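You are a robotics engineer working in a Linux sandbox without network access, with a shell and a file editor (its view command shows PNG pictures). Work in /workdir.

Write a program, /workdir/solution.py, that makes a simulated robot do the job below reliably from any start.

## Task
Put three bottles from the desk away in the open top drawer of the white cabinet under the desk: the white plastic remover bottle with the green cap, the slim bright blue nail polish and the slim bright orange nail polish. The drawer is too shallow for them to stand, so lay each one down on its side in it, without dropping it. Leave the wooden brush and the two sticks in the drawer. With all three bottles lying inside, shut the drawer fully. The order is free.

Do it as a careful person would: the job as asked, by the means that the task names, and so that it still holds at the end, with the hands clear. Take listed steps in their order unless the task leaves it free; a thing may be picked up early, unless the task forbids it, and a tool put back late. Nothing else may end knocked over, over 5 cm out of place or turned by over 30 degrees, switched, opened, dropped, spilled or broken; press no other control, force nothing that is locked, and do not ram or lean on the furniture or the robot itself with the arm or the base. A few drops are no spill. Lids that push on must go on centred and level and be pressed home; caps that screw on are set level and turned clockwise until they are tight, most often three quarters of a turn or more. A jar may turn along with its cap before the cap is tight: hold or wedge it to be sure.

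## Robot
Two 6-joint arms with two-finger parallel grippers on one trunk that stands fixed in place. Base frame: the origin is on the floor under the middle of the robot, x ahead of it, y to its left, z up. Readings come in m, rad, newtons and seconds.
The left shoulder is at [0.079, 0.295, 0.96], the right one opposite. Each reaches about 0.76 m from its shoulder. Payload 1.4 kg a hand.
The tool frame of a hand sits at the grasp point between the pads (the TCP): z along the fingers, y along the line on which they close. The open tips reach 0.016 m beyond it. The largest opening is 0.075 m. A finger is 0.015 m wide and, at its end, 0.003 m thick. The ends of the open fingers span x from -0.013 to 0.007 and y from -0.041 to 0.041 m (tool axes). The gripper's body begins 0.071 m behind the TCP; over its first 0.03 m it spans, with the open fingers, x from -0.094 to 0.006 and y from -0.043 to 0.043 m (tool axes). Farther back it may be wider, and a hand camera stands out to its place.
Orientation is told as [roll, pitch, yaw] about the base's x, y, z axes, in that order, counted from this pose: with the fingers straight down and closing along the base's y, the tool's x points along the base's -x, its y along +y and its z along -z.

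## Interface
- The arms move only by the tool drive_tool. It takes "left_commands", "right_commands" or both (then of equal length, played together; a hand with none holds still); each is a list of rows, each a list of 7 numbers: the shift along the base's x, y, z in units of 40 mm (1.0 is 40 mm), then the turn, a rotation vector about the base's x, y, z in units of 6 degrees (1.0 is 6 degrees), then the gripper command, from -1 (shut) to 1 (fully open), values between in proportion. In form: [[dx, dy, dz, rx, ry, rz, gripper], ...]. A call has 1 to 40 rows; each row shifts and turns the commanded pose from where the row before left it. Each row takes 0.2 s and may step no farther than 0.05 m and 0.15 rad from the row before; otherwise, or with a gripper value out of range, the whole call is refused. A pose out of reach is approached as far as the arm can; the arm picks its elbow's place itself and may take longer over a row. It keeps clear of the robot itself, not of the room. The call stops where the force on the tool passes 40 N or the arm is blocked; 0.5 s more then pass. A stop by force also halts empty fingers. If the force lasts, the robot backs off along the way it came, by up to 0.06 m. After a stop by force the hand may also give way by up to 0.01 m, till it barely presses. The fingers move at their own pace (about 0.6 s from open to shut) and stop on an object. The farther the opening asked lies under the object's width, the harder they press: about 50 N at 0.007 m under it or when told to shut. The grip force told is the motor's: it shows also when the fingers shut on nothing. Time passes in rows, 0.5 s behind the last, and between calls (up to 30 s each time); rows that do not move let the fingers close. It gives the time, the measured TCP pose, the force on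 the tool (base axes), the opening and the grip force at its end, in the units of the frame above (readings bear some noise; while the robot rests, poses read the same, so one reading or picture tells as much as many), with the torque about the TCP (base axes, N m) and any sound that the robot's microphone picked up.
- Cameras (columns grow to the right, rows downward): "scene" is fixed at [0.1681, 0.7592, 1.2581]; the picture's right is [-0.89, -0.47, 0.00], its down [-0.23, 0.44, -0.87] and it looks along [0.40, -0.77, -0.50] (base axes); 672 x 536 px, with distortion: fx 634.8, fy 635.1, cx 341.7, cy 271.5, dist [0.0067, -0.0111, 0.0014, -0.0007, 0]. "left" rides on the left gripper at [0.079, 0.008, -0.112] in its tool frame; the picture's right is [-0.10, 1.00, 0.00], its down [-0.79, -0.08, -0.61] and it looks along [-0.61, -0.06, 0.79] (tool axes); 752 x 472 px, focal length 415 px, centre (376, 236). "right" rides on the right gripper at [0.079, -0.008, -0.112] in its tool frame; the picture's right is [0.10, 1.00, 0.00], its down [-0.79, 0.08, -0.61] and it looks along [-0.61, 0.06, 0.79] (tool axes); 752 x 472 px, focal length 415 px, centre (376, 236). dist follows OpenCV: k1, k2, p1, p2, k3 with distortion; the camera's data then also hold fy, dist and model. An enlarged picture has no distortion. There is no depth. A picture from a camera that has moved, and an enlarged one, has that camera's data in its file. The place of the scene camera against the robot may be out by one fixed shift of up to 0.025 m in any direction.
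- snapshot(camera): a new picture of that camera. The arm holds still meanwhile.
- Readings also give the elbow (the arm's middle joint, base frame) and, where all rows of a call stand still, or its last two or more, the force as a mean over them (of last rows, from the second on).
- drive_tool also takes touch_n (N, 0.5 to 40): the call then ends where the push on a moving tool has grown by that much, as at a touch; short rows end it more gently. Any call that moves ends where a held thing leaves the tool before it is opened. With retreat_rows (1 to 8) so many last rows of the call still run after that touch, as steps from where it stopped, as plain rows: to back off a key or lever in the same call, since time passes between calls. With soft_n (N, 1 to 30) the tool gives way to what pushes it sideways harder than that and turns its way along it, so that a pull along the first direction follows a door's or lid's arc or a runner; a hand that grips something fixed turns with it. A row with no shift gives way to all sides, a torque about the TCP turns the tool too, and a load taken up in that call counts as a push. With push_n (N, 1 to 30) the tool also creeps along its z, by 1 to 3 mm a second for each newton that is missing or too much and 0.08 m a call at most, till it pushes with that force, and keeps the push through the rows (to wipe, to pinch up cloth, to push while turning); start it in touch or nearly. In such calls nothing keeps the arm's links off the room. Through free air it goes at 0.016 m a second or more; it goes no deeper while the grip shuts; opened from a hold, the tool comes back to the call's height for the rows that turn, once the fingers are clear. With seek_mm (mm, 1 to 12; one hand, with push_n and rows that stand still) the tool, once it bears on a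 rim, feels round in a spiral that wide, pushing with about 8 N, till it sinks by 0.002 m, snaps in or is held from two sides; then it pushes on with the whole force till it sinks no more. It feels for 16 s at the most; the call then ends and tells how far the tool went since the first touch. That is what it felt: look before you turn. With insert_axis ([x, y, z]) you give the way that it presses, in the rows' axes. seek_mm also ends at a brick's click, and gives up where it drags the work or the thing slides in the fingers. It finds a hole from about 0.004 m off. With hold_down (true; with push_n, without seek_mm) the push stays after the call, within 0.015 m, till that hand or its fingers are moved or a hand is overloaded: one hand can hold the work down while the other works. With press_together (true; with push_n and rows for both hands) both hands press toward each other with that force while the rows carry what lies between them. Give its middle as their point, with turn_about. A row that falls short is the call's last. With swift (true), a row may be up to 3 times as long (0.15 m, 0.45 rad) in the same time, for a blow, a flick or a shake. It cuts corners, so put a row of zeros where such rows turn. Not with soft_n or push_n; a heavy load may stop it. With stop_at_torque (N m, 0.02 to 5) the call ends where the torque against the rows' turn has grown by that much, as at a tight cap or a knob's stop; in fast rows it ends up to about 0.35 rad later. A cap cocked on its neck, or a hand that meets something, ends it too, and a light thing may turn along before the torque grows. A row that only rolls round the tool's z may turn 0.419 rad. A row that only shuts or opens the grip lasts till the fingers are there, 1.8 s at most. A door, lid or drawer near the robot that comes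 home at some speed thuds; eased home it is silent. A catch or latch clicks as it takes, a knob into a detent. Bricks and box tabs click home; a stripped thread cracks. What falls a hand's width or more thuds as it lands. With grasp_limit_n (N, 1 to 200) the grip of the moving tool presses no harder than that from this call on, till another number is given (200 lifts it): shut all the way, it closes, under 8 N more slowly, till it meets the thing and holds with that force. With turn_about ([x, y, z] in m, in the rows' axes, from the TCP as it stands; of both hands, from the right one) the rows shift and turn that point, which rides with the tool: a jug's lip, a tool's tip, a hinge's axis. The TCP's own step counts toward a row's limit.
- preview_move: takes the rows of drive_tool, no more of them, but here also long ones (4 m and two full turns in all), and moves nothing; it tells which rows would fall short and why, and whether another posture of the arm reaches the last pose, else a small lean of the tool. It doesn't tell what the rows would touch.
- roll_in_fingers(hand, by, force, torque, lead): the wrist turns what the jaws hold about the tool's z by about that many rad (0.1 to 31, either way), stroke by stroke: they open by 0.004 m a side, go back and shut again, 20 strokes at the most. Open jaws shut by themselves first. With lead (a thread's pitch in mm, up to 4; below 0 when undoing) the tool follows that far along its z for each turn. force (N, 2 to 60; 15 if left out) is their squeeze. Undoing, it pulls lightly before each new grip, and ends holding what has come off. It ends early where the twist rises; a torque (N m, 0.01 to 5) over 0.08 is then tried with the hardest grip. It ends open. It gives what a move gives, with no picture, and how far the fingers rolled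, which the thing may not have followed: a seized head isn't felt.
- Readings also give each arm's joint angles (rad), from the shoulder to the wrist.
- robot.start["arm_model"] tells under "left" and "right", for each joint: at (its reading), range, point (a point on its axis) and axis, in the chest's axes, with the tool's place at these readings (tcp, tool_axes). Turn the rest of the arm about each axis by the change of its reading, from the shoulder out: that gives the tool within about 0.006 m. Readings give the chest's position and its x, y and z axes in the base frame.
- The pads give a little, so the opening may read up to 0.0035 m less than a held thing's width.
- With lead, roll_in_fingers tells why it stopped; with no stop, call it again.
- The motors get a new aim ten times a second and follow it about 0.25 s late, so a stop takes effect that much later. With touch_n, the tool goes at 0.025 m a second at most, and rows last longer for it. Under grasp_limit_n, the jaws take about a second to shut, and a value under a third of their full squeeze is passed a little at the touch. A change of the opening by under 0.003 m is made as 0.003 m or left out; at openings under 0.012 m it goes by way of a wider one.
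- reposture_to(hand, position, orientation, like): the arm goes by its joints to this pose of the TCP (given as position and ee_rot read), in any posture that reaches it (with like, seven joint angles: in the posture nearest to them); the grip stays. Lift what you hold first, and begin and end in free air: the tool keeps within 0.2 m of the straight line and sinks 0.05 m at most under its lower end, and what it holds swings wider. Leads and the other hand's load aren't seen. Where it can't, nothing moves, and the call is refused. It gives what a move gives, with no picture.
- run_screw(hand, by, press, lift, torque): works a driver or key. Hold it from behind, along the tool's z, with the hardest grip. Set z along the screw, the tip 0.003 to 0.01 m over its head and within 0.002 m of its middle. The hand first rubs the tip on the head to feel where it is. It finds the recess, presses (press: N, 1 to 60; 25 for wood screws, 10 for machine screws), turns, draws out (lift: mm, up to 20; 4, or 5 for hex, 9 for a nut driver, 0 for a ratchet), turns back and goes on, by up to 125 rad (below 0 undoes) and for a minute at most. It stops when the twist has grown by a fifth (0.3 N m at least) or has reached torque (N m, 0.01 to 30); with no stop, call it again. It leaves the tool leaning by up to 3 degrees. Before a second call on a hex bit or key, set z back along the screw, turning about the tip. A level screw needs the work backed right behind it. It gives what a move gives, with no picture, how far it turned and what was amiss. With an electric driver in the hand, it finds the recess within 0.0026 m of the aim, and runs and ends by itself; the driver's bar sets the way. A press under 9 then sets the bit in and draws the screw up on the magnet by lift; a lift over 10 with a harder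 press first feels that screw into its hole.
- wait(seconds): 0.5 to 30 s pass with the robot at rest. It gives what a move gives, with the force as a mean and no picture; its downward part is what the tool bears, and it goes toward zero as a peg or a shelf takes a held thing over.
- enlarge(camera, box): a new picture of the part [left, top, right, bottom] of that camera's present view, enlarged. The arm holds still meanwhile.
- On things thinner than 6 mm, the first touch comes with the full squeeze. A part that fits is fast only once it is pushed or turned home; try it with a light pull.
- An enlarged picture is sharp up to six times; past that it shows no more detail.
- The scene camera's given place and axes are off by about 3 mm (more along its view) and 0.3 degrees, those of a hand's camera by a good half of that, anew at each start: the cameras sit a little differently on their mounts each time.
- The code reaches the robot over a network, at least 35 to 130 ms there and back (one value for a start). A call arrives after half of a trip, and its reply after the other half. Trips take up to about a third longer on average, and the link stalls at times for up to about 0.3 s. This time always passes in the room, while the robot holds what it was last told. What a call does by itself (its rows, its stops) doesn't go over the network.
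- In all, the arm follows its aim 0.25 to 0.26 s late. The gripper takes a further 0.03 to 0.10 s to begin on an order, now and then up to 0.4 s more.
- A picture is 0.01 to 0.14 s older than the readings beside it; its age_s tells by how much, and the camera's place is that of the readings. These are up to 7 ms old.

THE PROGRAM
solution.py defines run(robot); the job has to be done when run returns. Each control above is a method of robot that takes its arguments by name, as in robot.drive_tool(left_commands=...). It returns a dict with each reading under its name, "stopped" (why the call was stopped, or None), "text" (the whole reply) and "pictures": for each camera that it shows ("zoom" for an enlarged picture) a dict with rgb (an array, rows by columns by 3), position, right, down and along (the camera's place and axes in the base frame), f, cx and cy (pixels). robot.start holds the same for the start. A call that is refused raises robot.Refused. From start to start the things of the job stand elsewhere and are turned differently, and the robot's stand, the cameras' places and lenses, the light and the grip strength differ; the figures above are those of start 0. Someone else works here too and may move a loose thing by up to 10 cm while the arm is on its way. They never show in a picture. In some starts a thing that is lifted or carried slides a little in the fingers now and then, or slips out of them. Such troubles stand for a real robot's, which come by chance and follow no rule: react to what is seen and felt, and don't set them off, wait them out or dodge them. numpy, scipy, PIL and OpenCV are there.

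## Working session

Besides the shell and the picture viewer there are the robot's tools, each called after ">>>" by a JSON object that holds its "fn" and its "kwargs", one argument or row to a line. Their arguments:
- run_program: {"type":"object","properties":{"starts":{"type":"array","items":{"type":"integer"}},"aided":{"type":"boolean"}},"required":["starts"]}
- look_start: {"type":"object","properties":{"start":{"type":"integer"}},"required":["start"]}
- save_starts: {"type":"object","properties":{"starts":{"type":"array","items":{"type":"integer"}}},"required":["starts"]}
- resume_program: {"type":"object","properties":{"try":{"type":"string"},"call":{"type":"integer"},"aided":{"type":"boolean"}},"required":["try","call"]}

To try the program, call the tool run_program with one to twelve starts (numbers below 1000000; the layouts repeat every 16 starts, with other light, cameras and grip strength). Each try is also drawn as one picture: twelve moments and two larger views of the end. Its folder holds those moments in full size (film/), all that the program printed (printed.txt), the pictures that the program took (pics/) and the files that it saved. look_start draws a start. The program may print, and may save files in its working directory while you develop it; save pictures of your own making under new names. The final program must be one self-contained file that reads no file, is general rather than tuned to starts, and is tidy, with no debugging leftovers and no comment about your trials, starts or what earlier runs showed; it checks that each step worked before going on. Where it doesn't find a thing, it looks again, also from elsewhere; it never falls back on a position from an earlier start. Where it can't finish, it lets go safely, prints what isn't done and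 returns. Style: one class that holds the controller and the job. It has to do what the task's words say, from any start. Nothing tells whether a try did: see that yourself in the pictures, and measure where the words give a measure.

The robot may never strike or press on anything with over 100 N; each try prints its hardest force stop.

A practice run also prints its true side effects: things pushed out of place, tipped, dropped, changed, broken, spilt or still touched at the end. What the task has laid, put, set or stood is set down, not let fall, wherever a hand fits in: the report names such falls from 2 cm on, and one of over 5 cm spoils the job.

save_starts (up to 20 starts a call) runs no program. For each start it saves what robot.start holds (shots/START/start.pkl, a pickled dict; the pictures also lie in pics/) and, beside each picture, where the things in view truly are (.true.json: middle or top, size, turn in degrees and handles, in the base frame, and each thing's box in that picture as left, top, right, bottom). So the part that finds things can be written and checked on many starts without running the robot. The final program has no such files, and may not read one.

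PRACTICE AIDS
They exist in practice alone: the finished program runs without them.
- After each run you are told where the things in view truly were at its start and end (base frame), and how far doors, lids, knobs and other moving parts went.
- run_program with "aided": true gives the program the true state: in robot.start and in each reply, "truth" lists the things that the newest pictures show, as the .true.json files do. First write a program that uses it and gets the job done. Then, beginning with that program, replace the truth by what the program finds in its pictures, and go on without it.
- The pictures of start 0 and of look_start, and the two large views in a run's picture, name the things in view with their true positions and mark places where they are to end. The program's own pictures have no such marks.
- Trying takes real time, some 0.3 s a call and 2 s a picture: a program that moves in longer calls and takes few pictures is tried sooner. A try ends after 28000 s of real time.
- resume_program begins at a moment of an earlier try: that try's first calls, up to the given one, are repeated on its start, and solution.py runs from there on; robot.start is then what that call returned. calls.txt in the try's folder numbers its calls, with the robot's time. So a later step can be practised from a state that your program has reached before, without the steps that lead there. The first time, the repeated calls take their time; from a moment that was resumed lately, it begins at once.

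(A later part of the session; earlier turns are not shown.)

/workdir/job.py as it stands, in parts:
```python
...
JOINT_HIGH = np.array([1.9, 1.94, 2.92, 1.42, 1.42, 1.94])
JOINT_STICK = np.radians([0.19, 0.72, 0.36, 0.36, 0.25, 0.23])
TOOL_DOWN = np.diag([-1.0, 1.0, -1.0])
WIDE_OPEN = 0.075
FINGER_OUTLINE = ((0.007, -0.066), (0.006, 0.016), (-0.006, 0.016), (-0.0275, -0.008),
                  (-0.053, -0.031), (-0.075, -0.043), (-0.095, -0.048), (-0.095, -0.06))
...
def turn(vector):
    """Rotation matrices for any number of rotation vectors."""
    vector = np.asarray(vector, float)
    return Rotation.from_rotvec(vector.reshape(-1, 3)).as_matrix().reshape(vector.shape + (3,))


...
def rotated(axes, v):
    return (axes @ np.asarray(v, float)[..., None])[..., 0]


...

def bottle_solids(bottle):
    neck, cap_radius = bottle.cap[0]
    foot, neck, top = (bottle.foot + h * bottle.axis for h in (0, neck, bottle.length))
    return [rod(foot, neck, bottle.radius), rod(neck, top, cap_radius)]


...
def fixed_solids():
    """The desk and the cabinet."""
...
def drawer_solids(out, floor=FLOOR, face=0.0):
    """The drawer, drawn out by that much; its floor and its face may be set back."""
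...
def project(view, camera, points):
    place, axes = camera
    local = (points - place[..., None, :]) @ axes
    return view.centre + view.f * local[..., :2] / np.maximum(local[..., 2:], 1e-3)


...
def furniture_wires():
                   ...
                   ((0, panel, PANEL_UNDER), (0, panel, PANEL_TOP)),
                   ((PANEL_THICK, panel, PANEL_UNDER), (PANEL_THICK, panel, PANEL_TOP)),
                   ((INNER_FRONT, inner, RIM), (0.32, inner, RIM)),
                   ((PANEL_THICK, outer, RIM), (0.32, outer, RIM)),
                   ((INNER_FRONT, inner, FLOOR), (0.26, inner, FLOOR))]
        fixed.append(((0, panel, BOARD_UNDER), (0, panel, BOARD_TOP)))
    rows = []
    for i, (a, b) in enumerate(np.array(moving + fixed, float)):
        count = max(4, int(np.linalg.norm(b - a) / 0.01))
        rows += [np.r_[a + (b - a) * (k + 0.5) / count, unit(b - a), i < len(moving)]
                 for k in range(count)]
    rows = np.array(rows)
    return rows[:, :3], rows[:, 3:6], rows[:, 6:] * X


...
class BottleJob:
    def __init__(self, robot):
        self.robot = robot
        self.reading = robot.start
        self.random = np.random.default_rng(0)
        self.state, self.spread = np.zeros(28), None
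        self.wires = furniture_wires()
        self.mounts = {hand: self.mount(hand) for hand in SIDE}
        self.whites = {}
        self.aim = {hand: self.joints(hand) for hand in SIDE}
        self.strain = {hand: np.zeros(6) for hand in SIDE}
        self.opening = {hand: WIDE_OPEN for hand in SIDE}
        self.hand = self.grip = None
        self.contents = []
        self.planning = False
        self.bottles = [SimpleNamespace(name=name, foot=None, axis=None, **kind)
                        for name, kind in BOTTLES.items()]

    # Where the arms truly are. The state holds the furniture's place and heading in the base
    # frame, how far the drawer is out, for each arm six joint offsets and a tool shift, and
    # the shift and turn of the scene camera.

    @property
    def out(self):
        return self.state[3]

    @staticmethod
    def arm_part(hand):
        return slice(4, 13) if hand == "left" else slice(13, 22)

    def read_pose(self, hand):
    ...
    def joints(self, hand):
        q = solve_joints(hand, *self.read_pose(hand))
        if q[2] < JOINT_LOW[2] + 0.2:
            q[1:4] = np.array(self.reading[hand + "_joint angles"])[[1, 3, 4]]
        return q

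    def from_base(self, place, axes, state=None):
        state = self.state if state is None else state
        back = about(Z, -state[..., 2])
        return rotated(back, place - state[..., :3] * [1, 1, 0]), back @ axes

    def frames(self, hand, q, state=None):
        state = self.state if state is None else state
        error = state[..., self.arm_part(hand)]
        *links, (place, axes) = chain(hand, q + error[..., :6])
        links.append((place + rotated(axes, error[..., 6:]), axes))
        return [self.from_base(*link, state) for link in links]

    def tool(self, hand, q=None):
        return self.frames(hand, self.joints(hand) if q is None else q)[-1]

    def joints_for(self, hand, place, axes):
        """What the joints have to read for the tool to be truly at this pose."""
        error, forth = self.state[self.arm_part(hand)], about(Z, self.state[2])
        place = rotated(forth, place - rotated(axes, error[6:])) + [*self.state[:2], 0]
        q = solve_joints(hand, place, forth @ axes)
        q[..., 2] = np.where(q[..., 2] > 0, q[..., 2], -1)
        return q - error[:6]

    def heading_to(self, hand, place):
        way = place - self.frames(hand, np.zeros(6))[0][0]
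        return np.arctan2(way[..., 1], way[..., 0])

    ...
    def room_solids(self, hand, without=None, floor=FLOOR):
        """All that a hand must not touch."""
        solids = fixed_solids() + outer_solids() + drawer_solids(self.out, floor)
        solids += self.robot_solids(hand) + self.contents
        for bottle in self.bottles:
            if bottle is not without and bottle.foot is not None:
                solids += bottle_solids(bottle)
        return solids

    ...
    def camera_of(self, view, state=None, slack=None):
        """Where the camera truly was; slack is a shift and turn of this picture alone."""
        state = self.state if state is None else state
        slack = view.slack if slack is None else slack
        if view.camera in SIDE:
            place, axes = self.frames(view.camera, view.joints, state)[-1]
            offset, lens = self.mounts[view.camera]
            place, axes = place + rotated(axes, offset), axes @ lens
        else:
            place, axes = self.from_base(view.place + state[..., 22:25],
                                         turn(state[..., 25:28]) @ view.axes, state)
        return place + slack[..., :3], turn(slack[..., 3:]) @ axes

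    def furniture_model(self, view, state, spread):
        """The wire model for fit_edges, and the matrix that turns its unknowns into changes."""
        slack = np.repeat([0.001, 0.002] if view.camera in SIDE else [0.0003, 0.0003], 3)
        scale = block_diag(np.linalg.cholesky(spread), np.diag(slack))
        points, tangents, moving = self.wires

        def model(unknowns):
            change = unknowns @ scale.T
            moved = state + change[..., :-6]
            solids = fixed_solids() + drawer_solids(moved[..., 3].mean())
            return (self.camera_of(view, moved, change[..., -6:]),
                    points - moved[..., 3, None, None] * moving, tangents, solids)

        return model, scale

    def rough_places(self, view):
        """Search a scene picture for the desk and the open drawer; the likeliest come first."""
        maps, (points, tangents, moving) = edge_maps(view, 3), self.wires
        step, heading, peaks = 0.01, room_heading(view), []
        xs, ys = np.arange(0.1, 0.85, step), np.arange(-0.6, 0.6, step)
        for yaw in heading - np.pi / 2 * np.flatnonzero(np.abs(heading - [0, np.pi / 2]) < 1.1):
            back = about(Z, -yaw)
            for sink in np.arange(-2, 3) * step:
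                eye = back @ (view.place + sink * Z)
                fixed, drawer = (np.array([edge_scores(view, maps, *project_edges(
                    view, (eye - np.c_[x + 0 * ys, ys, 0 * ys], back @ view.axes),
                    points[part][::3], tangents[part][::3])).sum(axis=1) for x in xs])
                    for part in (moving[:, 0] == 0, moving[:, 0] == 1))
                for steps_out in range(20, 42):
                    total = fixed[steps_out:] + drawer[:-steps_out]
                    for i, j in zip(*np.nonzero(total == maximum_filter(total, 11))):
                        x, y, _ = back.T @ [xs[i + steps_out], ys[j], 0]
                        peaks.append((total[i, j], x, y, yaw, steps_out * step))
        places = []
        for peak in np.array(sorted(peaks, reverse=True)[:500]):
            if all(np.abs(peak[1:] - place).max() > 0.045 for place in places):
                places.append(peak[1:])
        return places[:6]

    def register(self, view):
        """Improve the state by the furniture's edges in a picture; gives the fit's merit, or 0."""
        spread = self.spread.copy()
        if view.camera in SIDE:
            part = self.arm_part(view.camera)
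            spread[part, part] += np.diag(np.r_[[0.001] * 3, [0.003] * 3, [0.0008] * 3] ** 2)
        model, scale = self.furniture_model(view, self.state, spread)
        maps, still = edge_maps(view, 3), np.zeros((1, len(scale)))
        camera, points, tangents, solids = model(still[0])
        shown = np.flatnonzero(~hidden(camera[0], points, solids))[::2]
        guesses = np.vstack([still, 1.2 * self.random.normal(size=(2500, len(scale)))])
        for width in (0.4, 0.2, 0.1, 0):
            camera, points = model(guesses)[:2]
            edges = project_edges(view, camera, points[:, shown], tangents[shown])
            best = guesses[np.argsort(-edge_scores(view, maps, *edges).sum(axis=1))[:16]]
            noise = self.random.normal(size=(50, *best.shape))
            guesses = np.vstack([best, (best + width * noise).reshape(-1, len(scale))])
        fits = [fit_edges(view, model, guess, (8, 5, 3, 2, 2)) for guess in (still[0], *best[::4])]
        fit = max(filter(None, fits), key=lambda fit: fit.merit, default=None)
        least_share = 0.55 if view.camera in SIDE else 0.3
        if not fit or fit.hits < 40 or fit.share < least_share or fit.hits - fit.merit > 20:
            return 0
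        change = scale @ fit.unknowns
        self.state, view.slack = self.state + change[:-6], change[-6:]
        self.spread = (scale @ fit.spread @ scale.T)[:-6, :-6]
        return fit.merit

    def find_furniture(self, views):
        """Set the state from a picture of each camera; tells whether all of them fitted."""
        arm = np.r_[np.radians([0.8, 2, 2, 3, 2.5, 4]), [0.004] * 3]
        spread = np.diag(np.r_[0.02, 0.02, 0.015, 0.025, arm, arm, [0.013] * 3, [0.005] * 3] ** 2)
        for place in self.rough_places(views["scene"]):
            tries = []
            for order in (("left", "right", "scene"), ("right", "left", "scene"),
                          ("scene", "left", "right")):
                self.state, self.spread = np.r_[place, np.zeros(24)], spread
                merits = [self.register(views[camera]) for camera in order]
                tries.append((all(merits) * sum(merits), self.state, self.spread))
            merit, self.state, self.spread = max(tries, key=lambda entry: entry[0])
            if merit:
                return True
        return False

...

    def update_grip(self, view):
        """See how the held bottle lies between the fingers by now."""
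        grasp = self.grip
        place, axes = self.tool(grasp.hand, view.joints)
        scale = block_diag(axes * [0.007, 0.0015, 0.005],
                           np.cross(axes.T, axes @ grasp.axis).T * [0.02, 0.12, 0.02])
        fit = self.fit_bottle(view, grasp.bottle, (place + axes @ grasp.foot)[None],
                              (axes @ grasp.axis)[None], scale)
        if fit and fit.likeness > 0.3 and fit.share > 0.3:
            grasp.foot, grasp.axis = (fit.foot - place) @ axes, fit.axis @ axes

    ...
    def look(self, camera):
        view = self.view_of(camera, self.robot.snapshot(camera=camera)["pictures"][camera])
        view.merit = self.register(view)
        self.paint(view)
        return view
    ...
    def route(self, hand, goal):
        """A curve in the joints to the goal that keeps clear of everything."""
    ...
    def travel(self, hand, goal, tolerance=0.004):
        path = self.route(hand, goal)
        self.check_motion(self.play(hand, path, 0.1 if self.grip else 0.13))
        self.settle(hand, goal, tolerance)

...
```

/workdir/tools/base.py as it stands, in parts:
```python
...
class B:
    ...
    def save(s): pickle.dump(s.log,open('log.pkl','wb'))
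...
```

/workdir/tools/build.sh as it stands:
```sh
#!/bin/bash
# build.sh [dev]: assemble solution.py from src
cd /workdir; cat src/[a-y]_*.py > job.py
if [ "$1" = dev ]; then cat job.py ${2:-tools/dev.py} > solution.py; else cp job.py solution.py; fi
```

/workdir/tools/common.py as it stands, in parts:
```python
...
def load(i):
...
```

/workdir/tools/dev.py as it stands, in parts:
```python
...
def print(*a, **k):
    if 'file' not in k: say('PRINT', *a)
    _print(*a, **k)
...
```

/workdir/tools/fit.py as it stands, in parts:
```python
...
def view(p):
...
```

```bash
cd /workdir; export OMP_NUM_THREADS=1 OPENBLAS_NUM_THREADS=1; python3 -c "
import pickle,numpy as np
np.set_printoptions(precision=1,suppress=True,linewidth=200)
J=pickle.load(open('runs/012_start31/joints.pkl','rb'))
for h,a0,path,q0,q1,g,r,n in J:
    if n>=135:print(n,'aim0',np.degrees(a0),'aim1',np.degrees(path[-1]),'q1',np.degrees(q1))
"; tail -8 runs/012_start31/calls.txt | cut -c1-200; ls runs/012_start31 runs/012_start31/film
```

```text
135 aim0 [ -12.    83.6  137.2  -68.4    0.3 -100. ] aim1 [-11.5  81.7 135.  -65.7   0.3 -99.3] q1 [-12.   82.  135.3 -65.8   0.2 -99.8]
136 aim0 [-11.5  81.7 135.  -65.7   0.3 -99.3] aim1 [-12.1  83.7 136.  -65.6   0.9 -99.7] q1 [-12.2  83.1 136.1 -65.9   0.5 -99.7]
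137 aim0 [-12.1  83.7 136.  -65.6   0.9 -99.7] aim1 [-12.1  81.6 134.8 -65.3   0.2 -99.9] q1 [ -12.5   81.9  135.   -65.4    0.  -100.3]
138 aim0 [-12.1  81.6 134.8 -65.3   0.2 -99.9] aim1 [-11.5  83.6 136.  -66.4   1.1 -99. ] q1 [-11.7  83.1 135.8 -66.1   0.7 -99.4]
139 aim0 [-11.5  83.6 136.  -66.4   1.1 -99. ] aim1 [-12.3  81.5 135.  -65.2   0.2 -99.9] q1 [-12.4  81.6 135.1 -64.7   0.4 -99.9]
140 aim0 [-12.3  81.5 135.  -65.2   0.2 -99.9] aim1 [ -9.9  80.  125.2 -56.   -0.1 -98.9] q1 [-10.5  80.2 126.3 -52.3   1.  -98.8]
141 aim0 [ -9.9  80.  125.2 -56.   -0.1 -98.9] aim1 [ -9.2  81.5 116.  -52.7  -2.  -99.2] q1 [ -9.6  81.5 117.2 -49.2  -0.5 -98.7]
142 aim0 [ -9.2  81.5 116.  -52.7  -2.  -99.2] aim1 [ -8.9  83.4 105.2 -49.   -4.6 -99.7] q1 [ -9.5  83.4 106.8 -44.8  -3.1 -99.1]
143 aim0 [ -8.9  83.4 105.2 -49.   -4.6 -99.7] aim1 [  -8.8   86.8   92.6  -44.8   -7.7 -100. ] q1 [ -9.3  87.2  94.1 -40.4  -5.8 -99.2]
144 aim0 [  -8.8   86.8   92.6  -44.8   -7.7 -100. ] aim1 [  -9.3   90.1   82.7  -41.4  -10.1 -100.1] q1 [ -9.6  90.5  84.2 -36.8  -8.8 -99.4]
145 aim0 [  -9.3   90.1   82.7  -41.4  -10.1 -100.1] aim1 [ -9.3  92.9  74.9 -38.9 -11.7 -99.8] q1 [ -9.6  93.3  76.9 -34.5 -10.3 -99.2]
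146 aim0 [ -9.3  92.9  74.9 -38.9 -11.7 -99.8] aim1 [ -9.3  95.1  68.9 -36.8 -12.8 -99.8] q1 [ -9.6  95.7  70.7 -32.1 -11.3 -99.2]
147 aim0 [ -9.3  95.1  68.9 -36.8 -12.8 -99.8] aim1 [ -9.3  96.8  64.6 -35.2 -13.6 -99.8] q1 [ -9.7  97.4  66.7 -30.8 -12.2 -99.2]
148 aim0 [ -9.3  96.8  64.6 -35.2 -13.6 -99.8] aim1 [ -9.3  98.   61.4 -34.1 -14.2 -99.7] q1 [ -9.7  98.5  63.7 -29.6 -12.9 -99.1]
149 aim0 [ -9.3  98.   61.4 -34.1 -14.2 -99.7] aim1 [ -9.2  98.9  59.  -33.2 -14.4 -99.7] q1 [ -9.7  99.3  59.8 -30.1 -14.  -99.2]
150 aim0 [ -9.2  98.9  59.  -33.2 -14.4 -99.7] aim1 [ -8.8 100.4  55.6 -30.8 -13.8 -99.7] q1 [ -9.5  99.8  58.7 -28.9 -13.4 -99.5]
151 aim0 [ -8.8 100.4  55.6 -30.8 -13.8 -99.7] aim1 [  -8.7   88.7   83.7  -41.9   -8.7 -100.3] q1 [ -9.7 100.3  57.9 -27.2 -13.2 -99.3]
144 362.4 s drive_tool
145 364.2 s drive_tool
146 365.8 s drive_tool
147 367.4 s drive_tool
148 368.7 s drive_tool
149 370.1 s drive_tool
150 371.5 s drive_tool
151 372.6 s drive_tool
runs/012_start31:
calls.txt
film
film.png
joints.pkl
log.txt
pics
printed.txt
rec.pkl
solution.py

runs/012_start31/film:
00_0s.png
01_30s.png
02_55s.png
03_79s.png
04_105s.png
05_131s.png
06_170s.png
07_190s.png
08_229s.png
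09_266s.png
10_326s.png
11_373s.png
```

```bash
cd /workdir; for d in runs/011* runs/012*; do echo "== $d"; sed -E "s/ +/ /g; s/\[ /[/g" $d/log.txt | sed -n '/PUSH_DRAWER/,$p' | grep -B2 -A3 -m1 -E "click" | sed -E 's/ op [0-9. g-]+//; s/t[0-9]+ //' | cut -c1-105; done
```

```text
== runs/011_start4
 #147 l n5 d [16.5 0.7 2.9] at [-49.2 174. 552.3] F [-9.3, -1.3, 8.5]
 #148 l n5 d [11.6 0.2 2.8] at [-38.1 174.2 552.7] F [-6.1, -0.3, 2.5]
 #149 l n5 d [11.2 0.2 2.7] at [-17. 177.2 565.2] F [-11.6, 2.1, 10.5]{'heard': 'click'}
 #150 l n5 d [12.1 -1.1 -1.7] at [-18. 175.4 562.6] F [3.2, -1.0, -5.0]{'stopped': 'stopped in row 4 (lef
 #151 l n12 d [-88.1 -7.9 1.8] at [-109.7 173.7 560.3] F [1.5, 0.7, -5.8]{'stops so far': '1, the hardest
 route left (0.7s) to [-130.4 11.3 751.7] q [-31. 64. 59. 32. -10. -22.] clear [90. 100. 114. 116. 96. 76
== runs/011_start5
 #93 r n5 d [11.3 -11.3 0.7] at [-45.5 8.3 558. ] F [-1.7, 4.5, -0.3]
 #94 r n5 d [8.5 -8.2 0.6] at [-33. 7.6 558.2] F [-3.8, 1.6, 5.5]
 #95 r n5 d [8.7 -8. 0.5] at [-16.3 8. 566.1] F [-3.1, 3.0, 5.2]{'heard': 'click'}
 #96 r n5 d [9. -8. -1.9] at [-15. 7.9 564.2] F [-9.5, 7.6, 9.0]
 #97 r n5 d [8.9 -8.4 -1. ] at [-13.7 7.5 562.1] F [-16.1, 11.4, 13.4]
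 #98 r n14 d [-63.4 89.7 0.7] at [-95. 19.5 558.9] F [1.5, -0.3, -3.8]
== runs/011_start6
 #105 r n5 d [11.5 1. 2. ] at [-38.7 -109.5 553.9] F [-5.5, -1.0, 3.5]
 #106 r n5 d [10. 0.7 0.4] at [-15.4 -108.1 564.6] F [-1.4, 0.3, -0.2]
 #107 r n5 d [12.2 1.1 -1.3] at [-12.2 -103.8 563.7] F [0.2, 1.3, -1.4]{'stopped': 'stopped in row 5 (rig
 #108 r n10 d [-77.5 3.8 -0.1] at [-90.3 -103.7 559.7] F [2.3, 0.1, -4.9]{'stops so far': '1, the hardest
 route right (0.7s) to [-124.5 -13.3 753.7] q [31. 55. 77. 24. 10. 23.] clear [49. 57. 76. 78. 74. 78. 84
 #109 r n19 d [-31.9 87.2 186.9] at [-124.2 -12.8 756.6] F [-8.0, -5.6, 2.4]{'stops so far': '1, the hard
== runs/011_start7
 #98 l n5 d [17.5 -1.5 3.1] at [-49. 70.8 553.4] F [-6.5, 0.5, 4.5]
 #99 l n5 d [10.4 -1.6 0.8] at [-37.1 70.2 553.6] F [-5.3, -0.4, 3.3]
 #100 l n5 d [10.6 -1.6 1.2] at [-15.9 65.6 567.1] F [-9.3, 1.9, 7.1]{'heard': 'click'}
 #101 l n5 d [12.3 -0.7 -2.3] at [-17.9 63.7 562. ] F [0.7, -0.8, -0.1]{'stopped': 'stopped in row 4 (lef
 #102 l n11 d [-88.9 -3.6 2.1] at [-107.9 63.2 560.8] F [1.7, -0.5, -3.1]{'stops so far': '1, the hardest
 route left (0.7s) to [-129. 8. 752.8] q [-29. 50. 88. 18. -10. -25.] clear [56. 57. 61. 61. 72. 72. 61. 
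== runs/012_start18
 #119 r n5 d [12.3 1.5 2.3] at [-39.9 -152.1 553.2] F [-9.2, -1.4, 4.9]
 #120 r n5 d [8.8 1.7 2.1] at [-30. -151.8 554.7] F [-7.4, -1.3, 3.1]
 #121 r n4 d [5.6 1.8 1.5] at [-11.4 -147.8 569.8] F [-2.4, 0.3, 1.1]{'heard': 'click'}
 #122 r n4 d [4.2 0.6 -3.1] at [-11.1 -147.8 568. ] F [-12.0, -1.0, 9.1]
 #123 r n4 d [4. 0.7 -2.6] at [-10.4 -145.9 562. ] F [-16.5, -2.5, 11.9]
 #124 r n11 d [-81.6 8.2 4.9] at [-71.5 -136.6 578.3] F [0.9, -0.7, -4.6]
== runs/012_start19
 #119 l n5 d [16.6 -0.3 1.5] at [-49.3 9.4 554.7] F [-6.3, -1.3, 2.8]
 #120 l n5 d [11.3 -1.9 1.3] at [-36.9 9.3 554.2] F [-7.0, -1.0, 3.6]
 #121 l n4 d [7.6 -1.1 1.5] at [-18.9 12.7 564.2] F [-6.2, 1.5, 4.1]{'heard': 'click'}
 #122 l n4 d [3.9 -2.6 -1.9] at [-18.7 12.3 561.4] F [-11.2, 3.7, 9.6]
 #123 l n4 d [3.9 -2.3 -1. ] at [-18.9 11. 558.4] F [-15.0, 5.2, 12.3]
 #124 l n11 d [-82.4 -17.2 6.1] at [-83.8 -3.4 573. ] F [1.9, -1.0, -3.5]
== runs/012_start24
== runs/012_start25
 #118 l n5 d [17.1 -0.5 3.2] at [-49.9 29.6 552.7] F [-9.1, 2.8, 7.1]
 #119 l n5 d [11.7 -1.2 2.9] at [-38.2 29.5 553.8] F [-8.0, 2.2, 5.3]
 #120 l n4 d [7.7 -1.5 1.6] at [-14.7 25.4 569.5] F [-2.0, -0.4, -0.6]{'heard': 'click'}
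 #121 l n4 d [3.1 -0.4 -5.4] at [-14.5 24.8 568.3] F [-11.6, 2.8, 9.2]
 #122 l n4 d [4.1 -0.6 -2.8] at [-14.3 22.8 563.3] F [-16.1, 4.4, 13.0]
 #123 l n11 d [-80.6 -12.4 0.9] at [-81.1 16. 570.8] F [2.4, -0.7, -4.0]
== runs/012_start26
 #99 r n5 d [17.4 0.7 1.6] at [-48.1 -127.5 554.7] F [-6.0, 0.2, 6.4]
 #100 r n5 d [11.7 1.1 1.6] at [-37.2 -127.5 554.6] F [-10.1, -1.9, 8.1]
 #101 r n4 d [8.1 1.3 1.6] at [-16.8 -125.1 568. ] F [-2.4, 0.0, 0.5]{'heard': 'click'}
 #102 r n4 d [4. 0.8 -2.9] at [-16.1 -125. 566.9] F [-15.0, -2.7, 11.6]
 #103 r n11 d [-77.2 9.4 4.3] at [-84.3 -116.5 570.7] F [1.9, -0.1, -3.9]
 route right (1.4s) to [-128.5 -12.2 753.2] q [31. 57. 74. 29. 11. 26.] clear [54. 57. 72. 83. 84. 73. 57
== runs/012_start27
 #112 l n5 d [15.3 -1.7 0.8] at [-47.8 63. 555.4] F [-5.2, 1.3, 3.4]
 #113 l n5 d [10.8 -2.1 1.2] at [-35.9 62.8 555.2] F [-7.1, 0.9, 5.0]
 #114 l n4 d [7.4 -2.4 1.8] at [-17.1 54.4 569.4] F [-5.0, 0.3, 4.7]{'heard': 'click'}
 #115 l n4 d [4. -0.1 -3. ] at [-17.3 53. 565.9] F [-12.2, 2.4, 9.9]
 #116 l n4 d [3.9 0.3 -1.9] at [-16.8 50.9 561.3] F [-17.7, 4.8, 14.7]
 #117 l n11 d [-80.8 -5.9 4. ] at [-84.1 47.7 573.2] F [2.0, -0.4, -4.4]
== runs/012_start28
 #114 l n5 d [16.8 -0.8 2.2] at [-47.1 19.8 556.7] F [-6.0, -0.2, 3.3]
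 #115 l n5 d [10.3 -1.4 1. ] at [-34.7 18.8 557.3] F [-2.9, 1.0, -0.7]
 #116 l n4 d [6.7 -1.4 0.8] at [-15.6 14.3 570.3] F [-3.9, -0.4, 2.8]{'heard': 'click'}
 #117 l n4 d [3.4 -0.2 -4.7] at [-16. 13.3 567.6] F [-11.5, 2.1, 9.8]
 #118 l n4 d [3.9 0. -2.4] at [-15.4 11.2 560.7] F [-13.5, 1.6, 10.8]
 #119 l n4 d [3.8 0.7 -0.3] at [-15.1 10.7 558.1] F [-12.0, 0.8, 9.2]
== runs/012_start29
 #172 l n5 d [12.5 0.6 3.5] at [-42. 166.3 551.5] F [-8.2, -1.7, 3.1]
 #173 l n5 d [8.9 0.4 2.8] at [-32.8 166.6 552.6] F [-8.1, -1.0, 3.7]
 #174 l n4 d [6.1 0.2 2.4] at [-12.6 169.8 569. ] F [-9.5, -1.2, 6.7]{'heard': 'click'}
 #175 l n4 d [4. -4. -3.4] at [-11.7 169.5 568.2] F [-25.6, 1.4, 18.3]
 #176 l n4 d [4. -1.1 -2.8] at [-14.6 167.9 565.8] F [-3.6, -0.5, 1.6]{'stopped': 'stopped in row 3 (left
 #177 l n11 d [-79.9 -4.5 -0.4] at [-97.7 166.8 558.7] F [2.8, 0.9, -3.9]
== runs/012_start30
 #106 r n5 d [11.2 1.4 1.6] at [-38.4 -131. 554.4] F [-7.9, -0.9, 4.9]
 #107 r n4 d [8.2 1.6 1.7] at [-19.9 -128.5 565.1] F [-2.5, -0.4, 1.8]
 #108 r n4 d [4.1 1.1 -2. ] at [-15.8 -127. 568.7] F [-11.7, -1.7, 8.3]{'heard': 'click'}
 #109 r n4 d [4.2 0.6 -3. ] at [-15.8 -125.4 564.5] F [-19.2, -3.6, 15.0]
 #110 r n11 d [-77.6 7.2 2.8] at [-79.5 -119.2 568.9] F [2.1, 0.0, -4.2]
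 route right (0.7s) to [-126.6 -12.1 753.7] q [32. 55. 78. 24. 12. 26.] clear [52. 55. 77. 82. 74. 58. 66
== runs/012_start31
 #147 l n5 d [12.4 0.1 2.5] at [-40.7 168.4 554. ] F [-8.9, 0.3, 3.8]
 #148 l n4 d [8.8 0.1 2.3] at [-32.4 168.3 555.4] F [-2.9, -0.2, -1.9]
 #149 l n4 d [6.4 1.2 1.7] at [-12. 168.6 571.3] F [-5.0, 1.2, 1.5]{'heard': 'click'}
 #150 l n4 d [4.5 1.1 -3.6] at [-11.5 168.2 569.1] F [-14.8, 0.4, 9.2]
 #151 l n11 d [-73.2 -2.4 0.7] at [-14.6 166.8 562.7] F [-1.7, 0.4, 0.7]{'stopped': 'stopped in row 3 (le
PRINT Not done: the arm was stopped: stopped in row 3 (left hand): the force on the tool passed its limit
```

```bash
cd /workdir; export OMP_NUM_THREADS=1 OPENBLAS_NUM_THREADS=1; cat > tools/hyst.py <<'E'
import pickle,glob,sys,numpy as np
np.set_printoptions(precision=2,suppress=True,linewidth=200)
rows=[]
for d in sorted(sum((glob.glob(f'/workdir/runs/{a}*') for a in sys.argv[1:]),[])):
    L=pickle.load(open(d+'/joints.pkl','rb'));last={}
    per={}
    for h,a0,path,q0,q1,g,r,n in L:
        P=np.vstack([a0,path]);da=P[-1]-P[0];dq=q1-q0
        steps=np.diff(P,axis=0)
        sg=last.get(h,np.zeros(6)).copy()
        if r and np.abs(da).max()<.12:
            for j in range(6):
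                if abs(dq[j])>np.radians(.15) and sg[j]*dq[j]<0 and da[j]*dq[j]>0:
                    v=np.degrees((da[j]-dq[j])*np.sign(dq[j]));per.setdefault((h,j),[]).append(v);rows.append((j,v,*np.degrees(q1),g))
        last[h]=np.where(np.abs(dq)>np.radians(.1),np.sign(dq),sg)
    print(d.split('/')[-1],*[h[0]+' '+' '.join(f"{np.median(per.get((h,j),[np.nan]))/2:5.2f}" for j in range(6))+f" n{len(per.get((h,1),[]))}" for h in('left','right')])
R=np.array(rows);np.save('/tmp/hyst.npy',R)
s=R[R[:,0]==1]
for lo,hi in((-60,0),(0,20),(20,40),(40,60),(60,80),(80,120)):
    m=(s[:,3]>lo)&(s[:,3]<=hi)
    if m.sum():print(lo,hi,m.sum(),np.percentile(s[m,1]/2,[10,50,90]))
E
python3 tools/hyst.py 011 012
```

```text
011_start4 l  0.12  0.75  0.18 -0.13  0.11  0.09 n4 r  0.10  0.98  0.08  0.14  0.17 -0.02 n2
011_start5 l   nan   nan   nan   nan   nan   nan n0 r  0.10  0.92  0.11  0.27  0.20  0.06 n4
011_start6 l   nan   nan   nan   nan   nan   nan n0 r  0.11  0.69  0.02  0.24  0.12  0.13 n5
011_start7 l  0.03  0.85  0.24  0.11  0.12  0.08 n3 r   nan   nan   nan   nan   nan   nan n0
012_start18 l   nan   nan   nan   nan   nan   nan n0 r  0.13  0.66  0.16  0.17  0.21  0.15 n11
012_start19 l  0.10  0.87  0.44  0.24  0.07  0.04 n1 r  0.10  0.61  0.01  0.11  0.21  0.19 n3
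012_start24 l   nan   nan   nan   nan  0.15   nan n0 r  0.12  0.83  0.10  0.06  0.29  0.08 n4
012_start25 l  0.12  0.85  0.25  0.22  0.18  0.15 n4 r  0.07  0.56 -0.33 -0.00  0.16  0.18 n1
012_start26 l   nan   nan   nan   nan   nan   nan n0 r  0.14  0.92  0.08  0.22  0.19  0.15 n3
012_start27 l  0.11  0.67  0.12  0.17  0.18  0.13 n3 r   nan   nan   nan   nan   nan   nan n0
012_start28 l  0.10  0.80  0.23  0.15  0.20  0.11 n4 r   nan   nan   nan   nan   nan   nan n0
012_start29 l  0.12  0.76  0.13  0.29  0.17  0.14 n6 r   nan   nan   nan   nan   nan   nan n0
012_start30 l   nan   nan   nan   nan   nan   nan n0 r  0.11  0.81  0.24  0.11  0.10  0.12 n8
012_start31 l  0.11  0.45  0.10  0.16  0.09  0.14 n12 r  0.09  0.75  0.15 -0.21   nan  0.02 n1
40 60 1 [0.77 0.77 0.77]
60 80 20 [-0.05  0.62  0.87]
80 120 58 [0.36 0.75 1.01]
```

```bash
cd /workdir; cp -r src /tmp/src_ctx3; python3 - <<'E'
import re
def sub(f,a,b,n=1):
    s=open(f).read();assert s.count(a)>=1,(f,a);assert n!=1 or s.count(a)==1,(f,a,s.count(a));open(f,'w').write(s.replace(a,b))
A,B,C,D,E,F,G=['src/'+n+'.py' for n in 'a_head b_sight c_model d_look e_plan f_move g_job'.split()]
sub(A,'''JOINT_STICK = np.radians([0.19, 0.72, 0.36, 0.36, 0.25, 0.23])
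''','''JOINT_STICK = np.radians([0.19, 0.72, 0.36, 0.36, 0.25, 0.23])
JOINT_DOUBT = np.radians([0.8, 2, 2, 3, 2.5, 4])
POSTURE_DOUBT = np.repeat([0.0035, 0.008], 3)
''')
sub(B,"count = max(4, int(np.linalg.norm(b - a) / 0.01))","count = 4 * max(4, int(np.linalg.norm(b - a) / 0.01))")
sub(C,"np.zeros(28), None","np.zeros(34), None")
sub(C,'''    # Where the arms truly are. The state holds the furniture's place and heading in the base
    # frame, how far the drawer is out, for each arm six joint offsets and a tool shift, and
    # the shift and turn of the scene camera.
''','''    # Where the arms truly are. The state holds the furniture's place and heading in the base
    # frame, how far the drawer is out, the shift and turn of the scene camera, and for each arm
    # six joint offsets and a shift and turn of the tool that hold for its present posture only.
''')
sub(C,'''        return slice(4, 13) if hand == "left" else slice(13, 22)
''','''        return np.arange(12) + (10 if hand == "left" else 22)
''')
sub(C,'''        links.append((place + rotated(axes, error[..., 6:]), axes))
''','''        links.append((place + rotated(axes, error[..., 6:9]), axes @ turn(error[..., 9:])))
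''')
sub(C,'''        place = rotated(forth, place - rotated(axes, error[6:])) + [*self.state[:2], 0]
''','''        axes = axes @ turn(-error[9:])
        place = rotated(forth, place - rotated(axes, error[6:9])) + [*self.state[:2], 0]
''')
sub(C,'''    def heading_to(self''','''    def leave_posture(self, hand, change):
        """Forget the tool's own error, the more so the farther the joints are about to move."""
        part, kept = self.arm_part(hand)[6:], np.ones(len(self.state))
        kept[part] = np.exp(-change @ change / 0.8 ** 2)
        self.state, self.spread = self.state * kept, self.spread * np.outer(kept, kept)
        self.spread[part, part] += (1 - kept[part] ** 2) * POSTURE_DOUBT ** 2

    def heading_to(self''')
sub(D,'''            place, axes = self.from_base(view.place + state[..., 22:25],
                                         turn(state[..., 25:28]) @ view.axes, state)''','''            place, axes = self.from_base(view.place + state[..., 4:7],
                                         turn(state[..., 7:10]) @ view.axes, state)''')
sub(D,'''        points, tangents, moving = self.wires

        def model(unknowns):
            change = unknowns @ scale.T
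            moved = state + change[..., :-6]
            solids = fixed_solids() + drawer_solids(moved[..., 3].mean())
''','''        points, camera = self.wires[0] - state[3] * self.wires[2], self.camera_of(view)
        every = 2 ** np.digitize(np.linalg.norm(points - camera[0], axis=1), [0.17, 0.34])
        framed = (np.abs(project(view, camera, points) - view.centre) < view.centre + 120).all(axis=1)
        chosen = framed & (np.arange(len(points)) % every == 0)
        points, tangents, moving = (part[chosen] for part in self.wires)
        bottles = [solid for bottle in self.bottles for solid in bottle_solids(bottle)]

        def model(unknowns):
            change = unknowns @ scale.T
            moved = state + change[..., :-6]
            solids = fixed_solids() + drawer_solids(moved[..., 3].mean()) + bottles
''')
sub(A,'''def bottle_solids(bottle):
''','''def bottle_solids(bottle):
    if bottle.foot is None:
        return []
''')
sub(C,'''            if bottle is not without and bottle.foot is not None:
''','''            if bottle is not without:
''')
sub(D,"points[part][::3], tangents[part][::3]","points[part][::12], tangents[part][::12]")
sub(D,'''            spread[part, part] += np.diag(np.r_[[0.001] * 3, [0.003] * 3, [0.0008] * 3] ** 2)
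''','''            spread[part, part] += np.r_[0.03 * JOINT_DOUBT, 0.4 * POSTURE_DOUBT] ** 2
''')
sub(D,'''        arm = np.r_[np.radians([0.8, 2, 2, 3, 2.5, 4]), [0.004] * 3]
        spread = np.diag(np.r_[0.02, 0.02, 0.015, 0.025, arm, arm, [0.013] * 3, [0.005] * 3] ** 2)
''','''        arm = np.r_[JOINT_DOUBT, POSTURE_DOUBT]
        spread = np.diag(np.r_[0.02, 0.02, 0.015, 0.025, [0.013] * 3, [0.005] * 3, arm, arm] ** 2)
''')
sub(D,"np.r_[place, np.zeros(24)], spread","np.r_[place, np.zeros(30)], spread")
sub(D,'''        view.merit = self.register(view)
''','''        self.follow_grip()
        view.merit = self.register(view)
        self.follow_grip()
''')
sub(D,'''    def update_grip(self, view):''','''    def follow_grip(self):
        """A held bottle is where the hand is."""
        if self.grip:
            grasp, (place, axes) = self.grip, self.tool(self.grip.hand)
            grasp.bottle.foot, grasp.bottle.axis = place + axes @ grasp.foot, axes @ grasp.axis

    def update_grip(self, view):''')
sub(F,'''        path = self.route(hand, goal)
''','''        pose = self.tool(hand, goal)
        self.leave_posture(hand, goal - self.joints(hand))
        goal = self.joints_for(hand, *pose)
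        path = self.route(hand, goal)
''')
E
tools/build.sh dev; cat tools/cache.py tools/common.py | head -60; ls runs/012_start19/pics | head -8
```

```text
from vis import *
import os
def cached(i):
    s,T,A=load(i);J=BottleJob(SimpleNamespace(start=s));V={c:J.view_of(c,s['pictures'][c]) for c in('scene','left','right')}
    f=f'/workdir/view/state{i}.pkl'
    if not os.path.exists(f):
        J.find_furniture(V);pickle.dump((J.state,J.spread),open(f,'wb'))
    J.state,J.spread=pickle.load(open(f,'rb'))
    ts=true_state(A);back=about(Z,-ts[2])
    tf={n:back@(np.array(t['centre'])-[ts[0],ts[1],0]) for n,t in A.items() if 'centre' in t}
    return J,V,s,tf,A
if __name__=='__main__':
    for i in map(int,sys.argv[1:]):cached(i)
import json,pickle,numpy as np,cv2
from scipy.spatial.transform import Rotation as Rot
def load(i):
    s=pickle.load(open(f'/workdir/shots/{i}/start.pkl','rb'))
    T={}
    for c in ('scene','left','right'):
        T[c]={t['name']:t for t in json.load(open(f'/workdir/shots/{i}/pics/000_{c}.true.json'))['things']}
    A={}
    for c in T:
        for n,t in T[c].items(): A.setdefault(n,t)
    return s,T,A
def proj(p,X):
    X=np.atleast_2d(X)-np.array(p['position'])
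    x=X@np.array(p['right']);y=X@np.array(p['down']);z=X@np.array(p['along'])
    x=x/z;y=y/z
    if 'dist' in p:
        k1,k2,p1,p2,k3=p['dist'];r2=x*x+y*y;g=1+k1*r2+k2*r2*r2+k3*r2**3
        x,y=x*g+2*p1*x*y+p2*(r2+2*x*x),y*g+p1*(r2+2*y*y)+2*p2*x*y
    return np.c_[p['cx']+p['f']*x,p['cy']+p.get('fy',p['f'])*y]
def pic(path):
    p=json.load(open(path.replace('.png','.json')));p['rgb']=cv2.imread(path)[:,:,::-1].copy()
    for k in('position','right','down','along'):p[k]=np.array(p[k])
    return p
def moved(p,d):
    R=Rot.from_rotvec(d[3:6]).as_matrix();q=dict(p);q['position']=np.array(p['position'])+d[:3]
    for k in('right','down','along'):q[k]=R@np.array(p[k])
    return q
000_left.json
000_left.png
000_right.json
000_right.png
000_scene.json
000_scene.png
004_left.json
004_left.png
```

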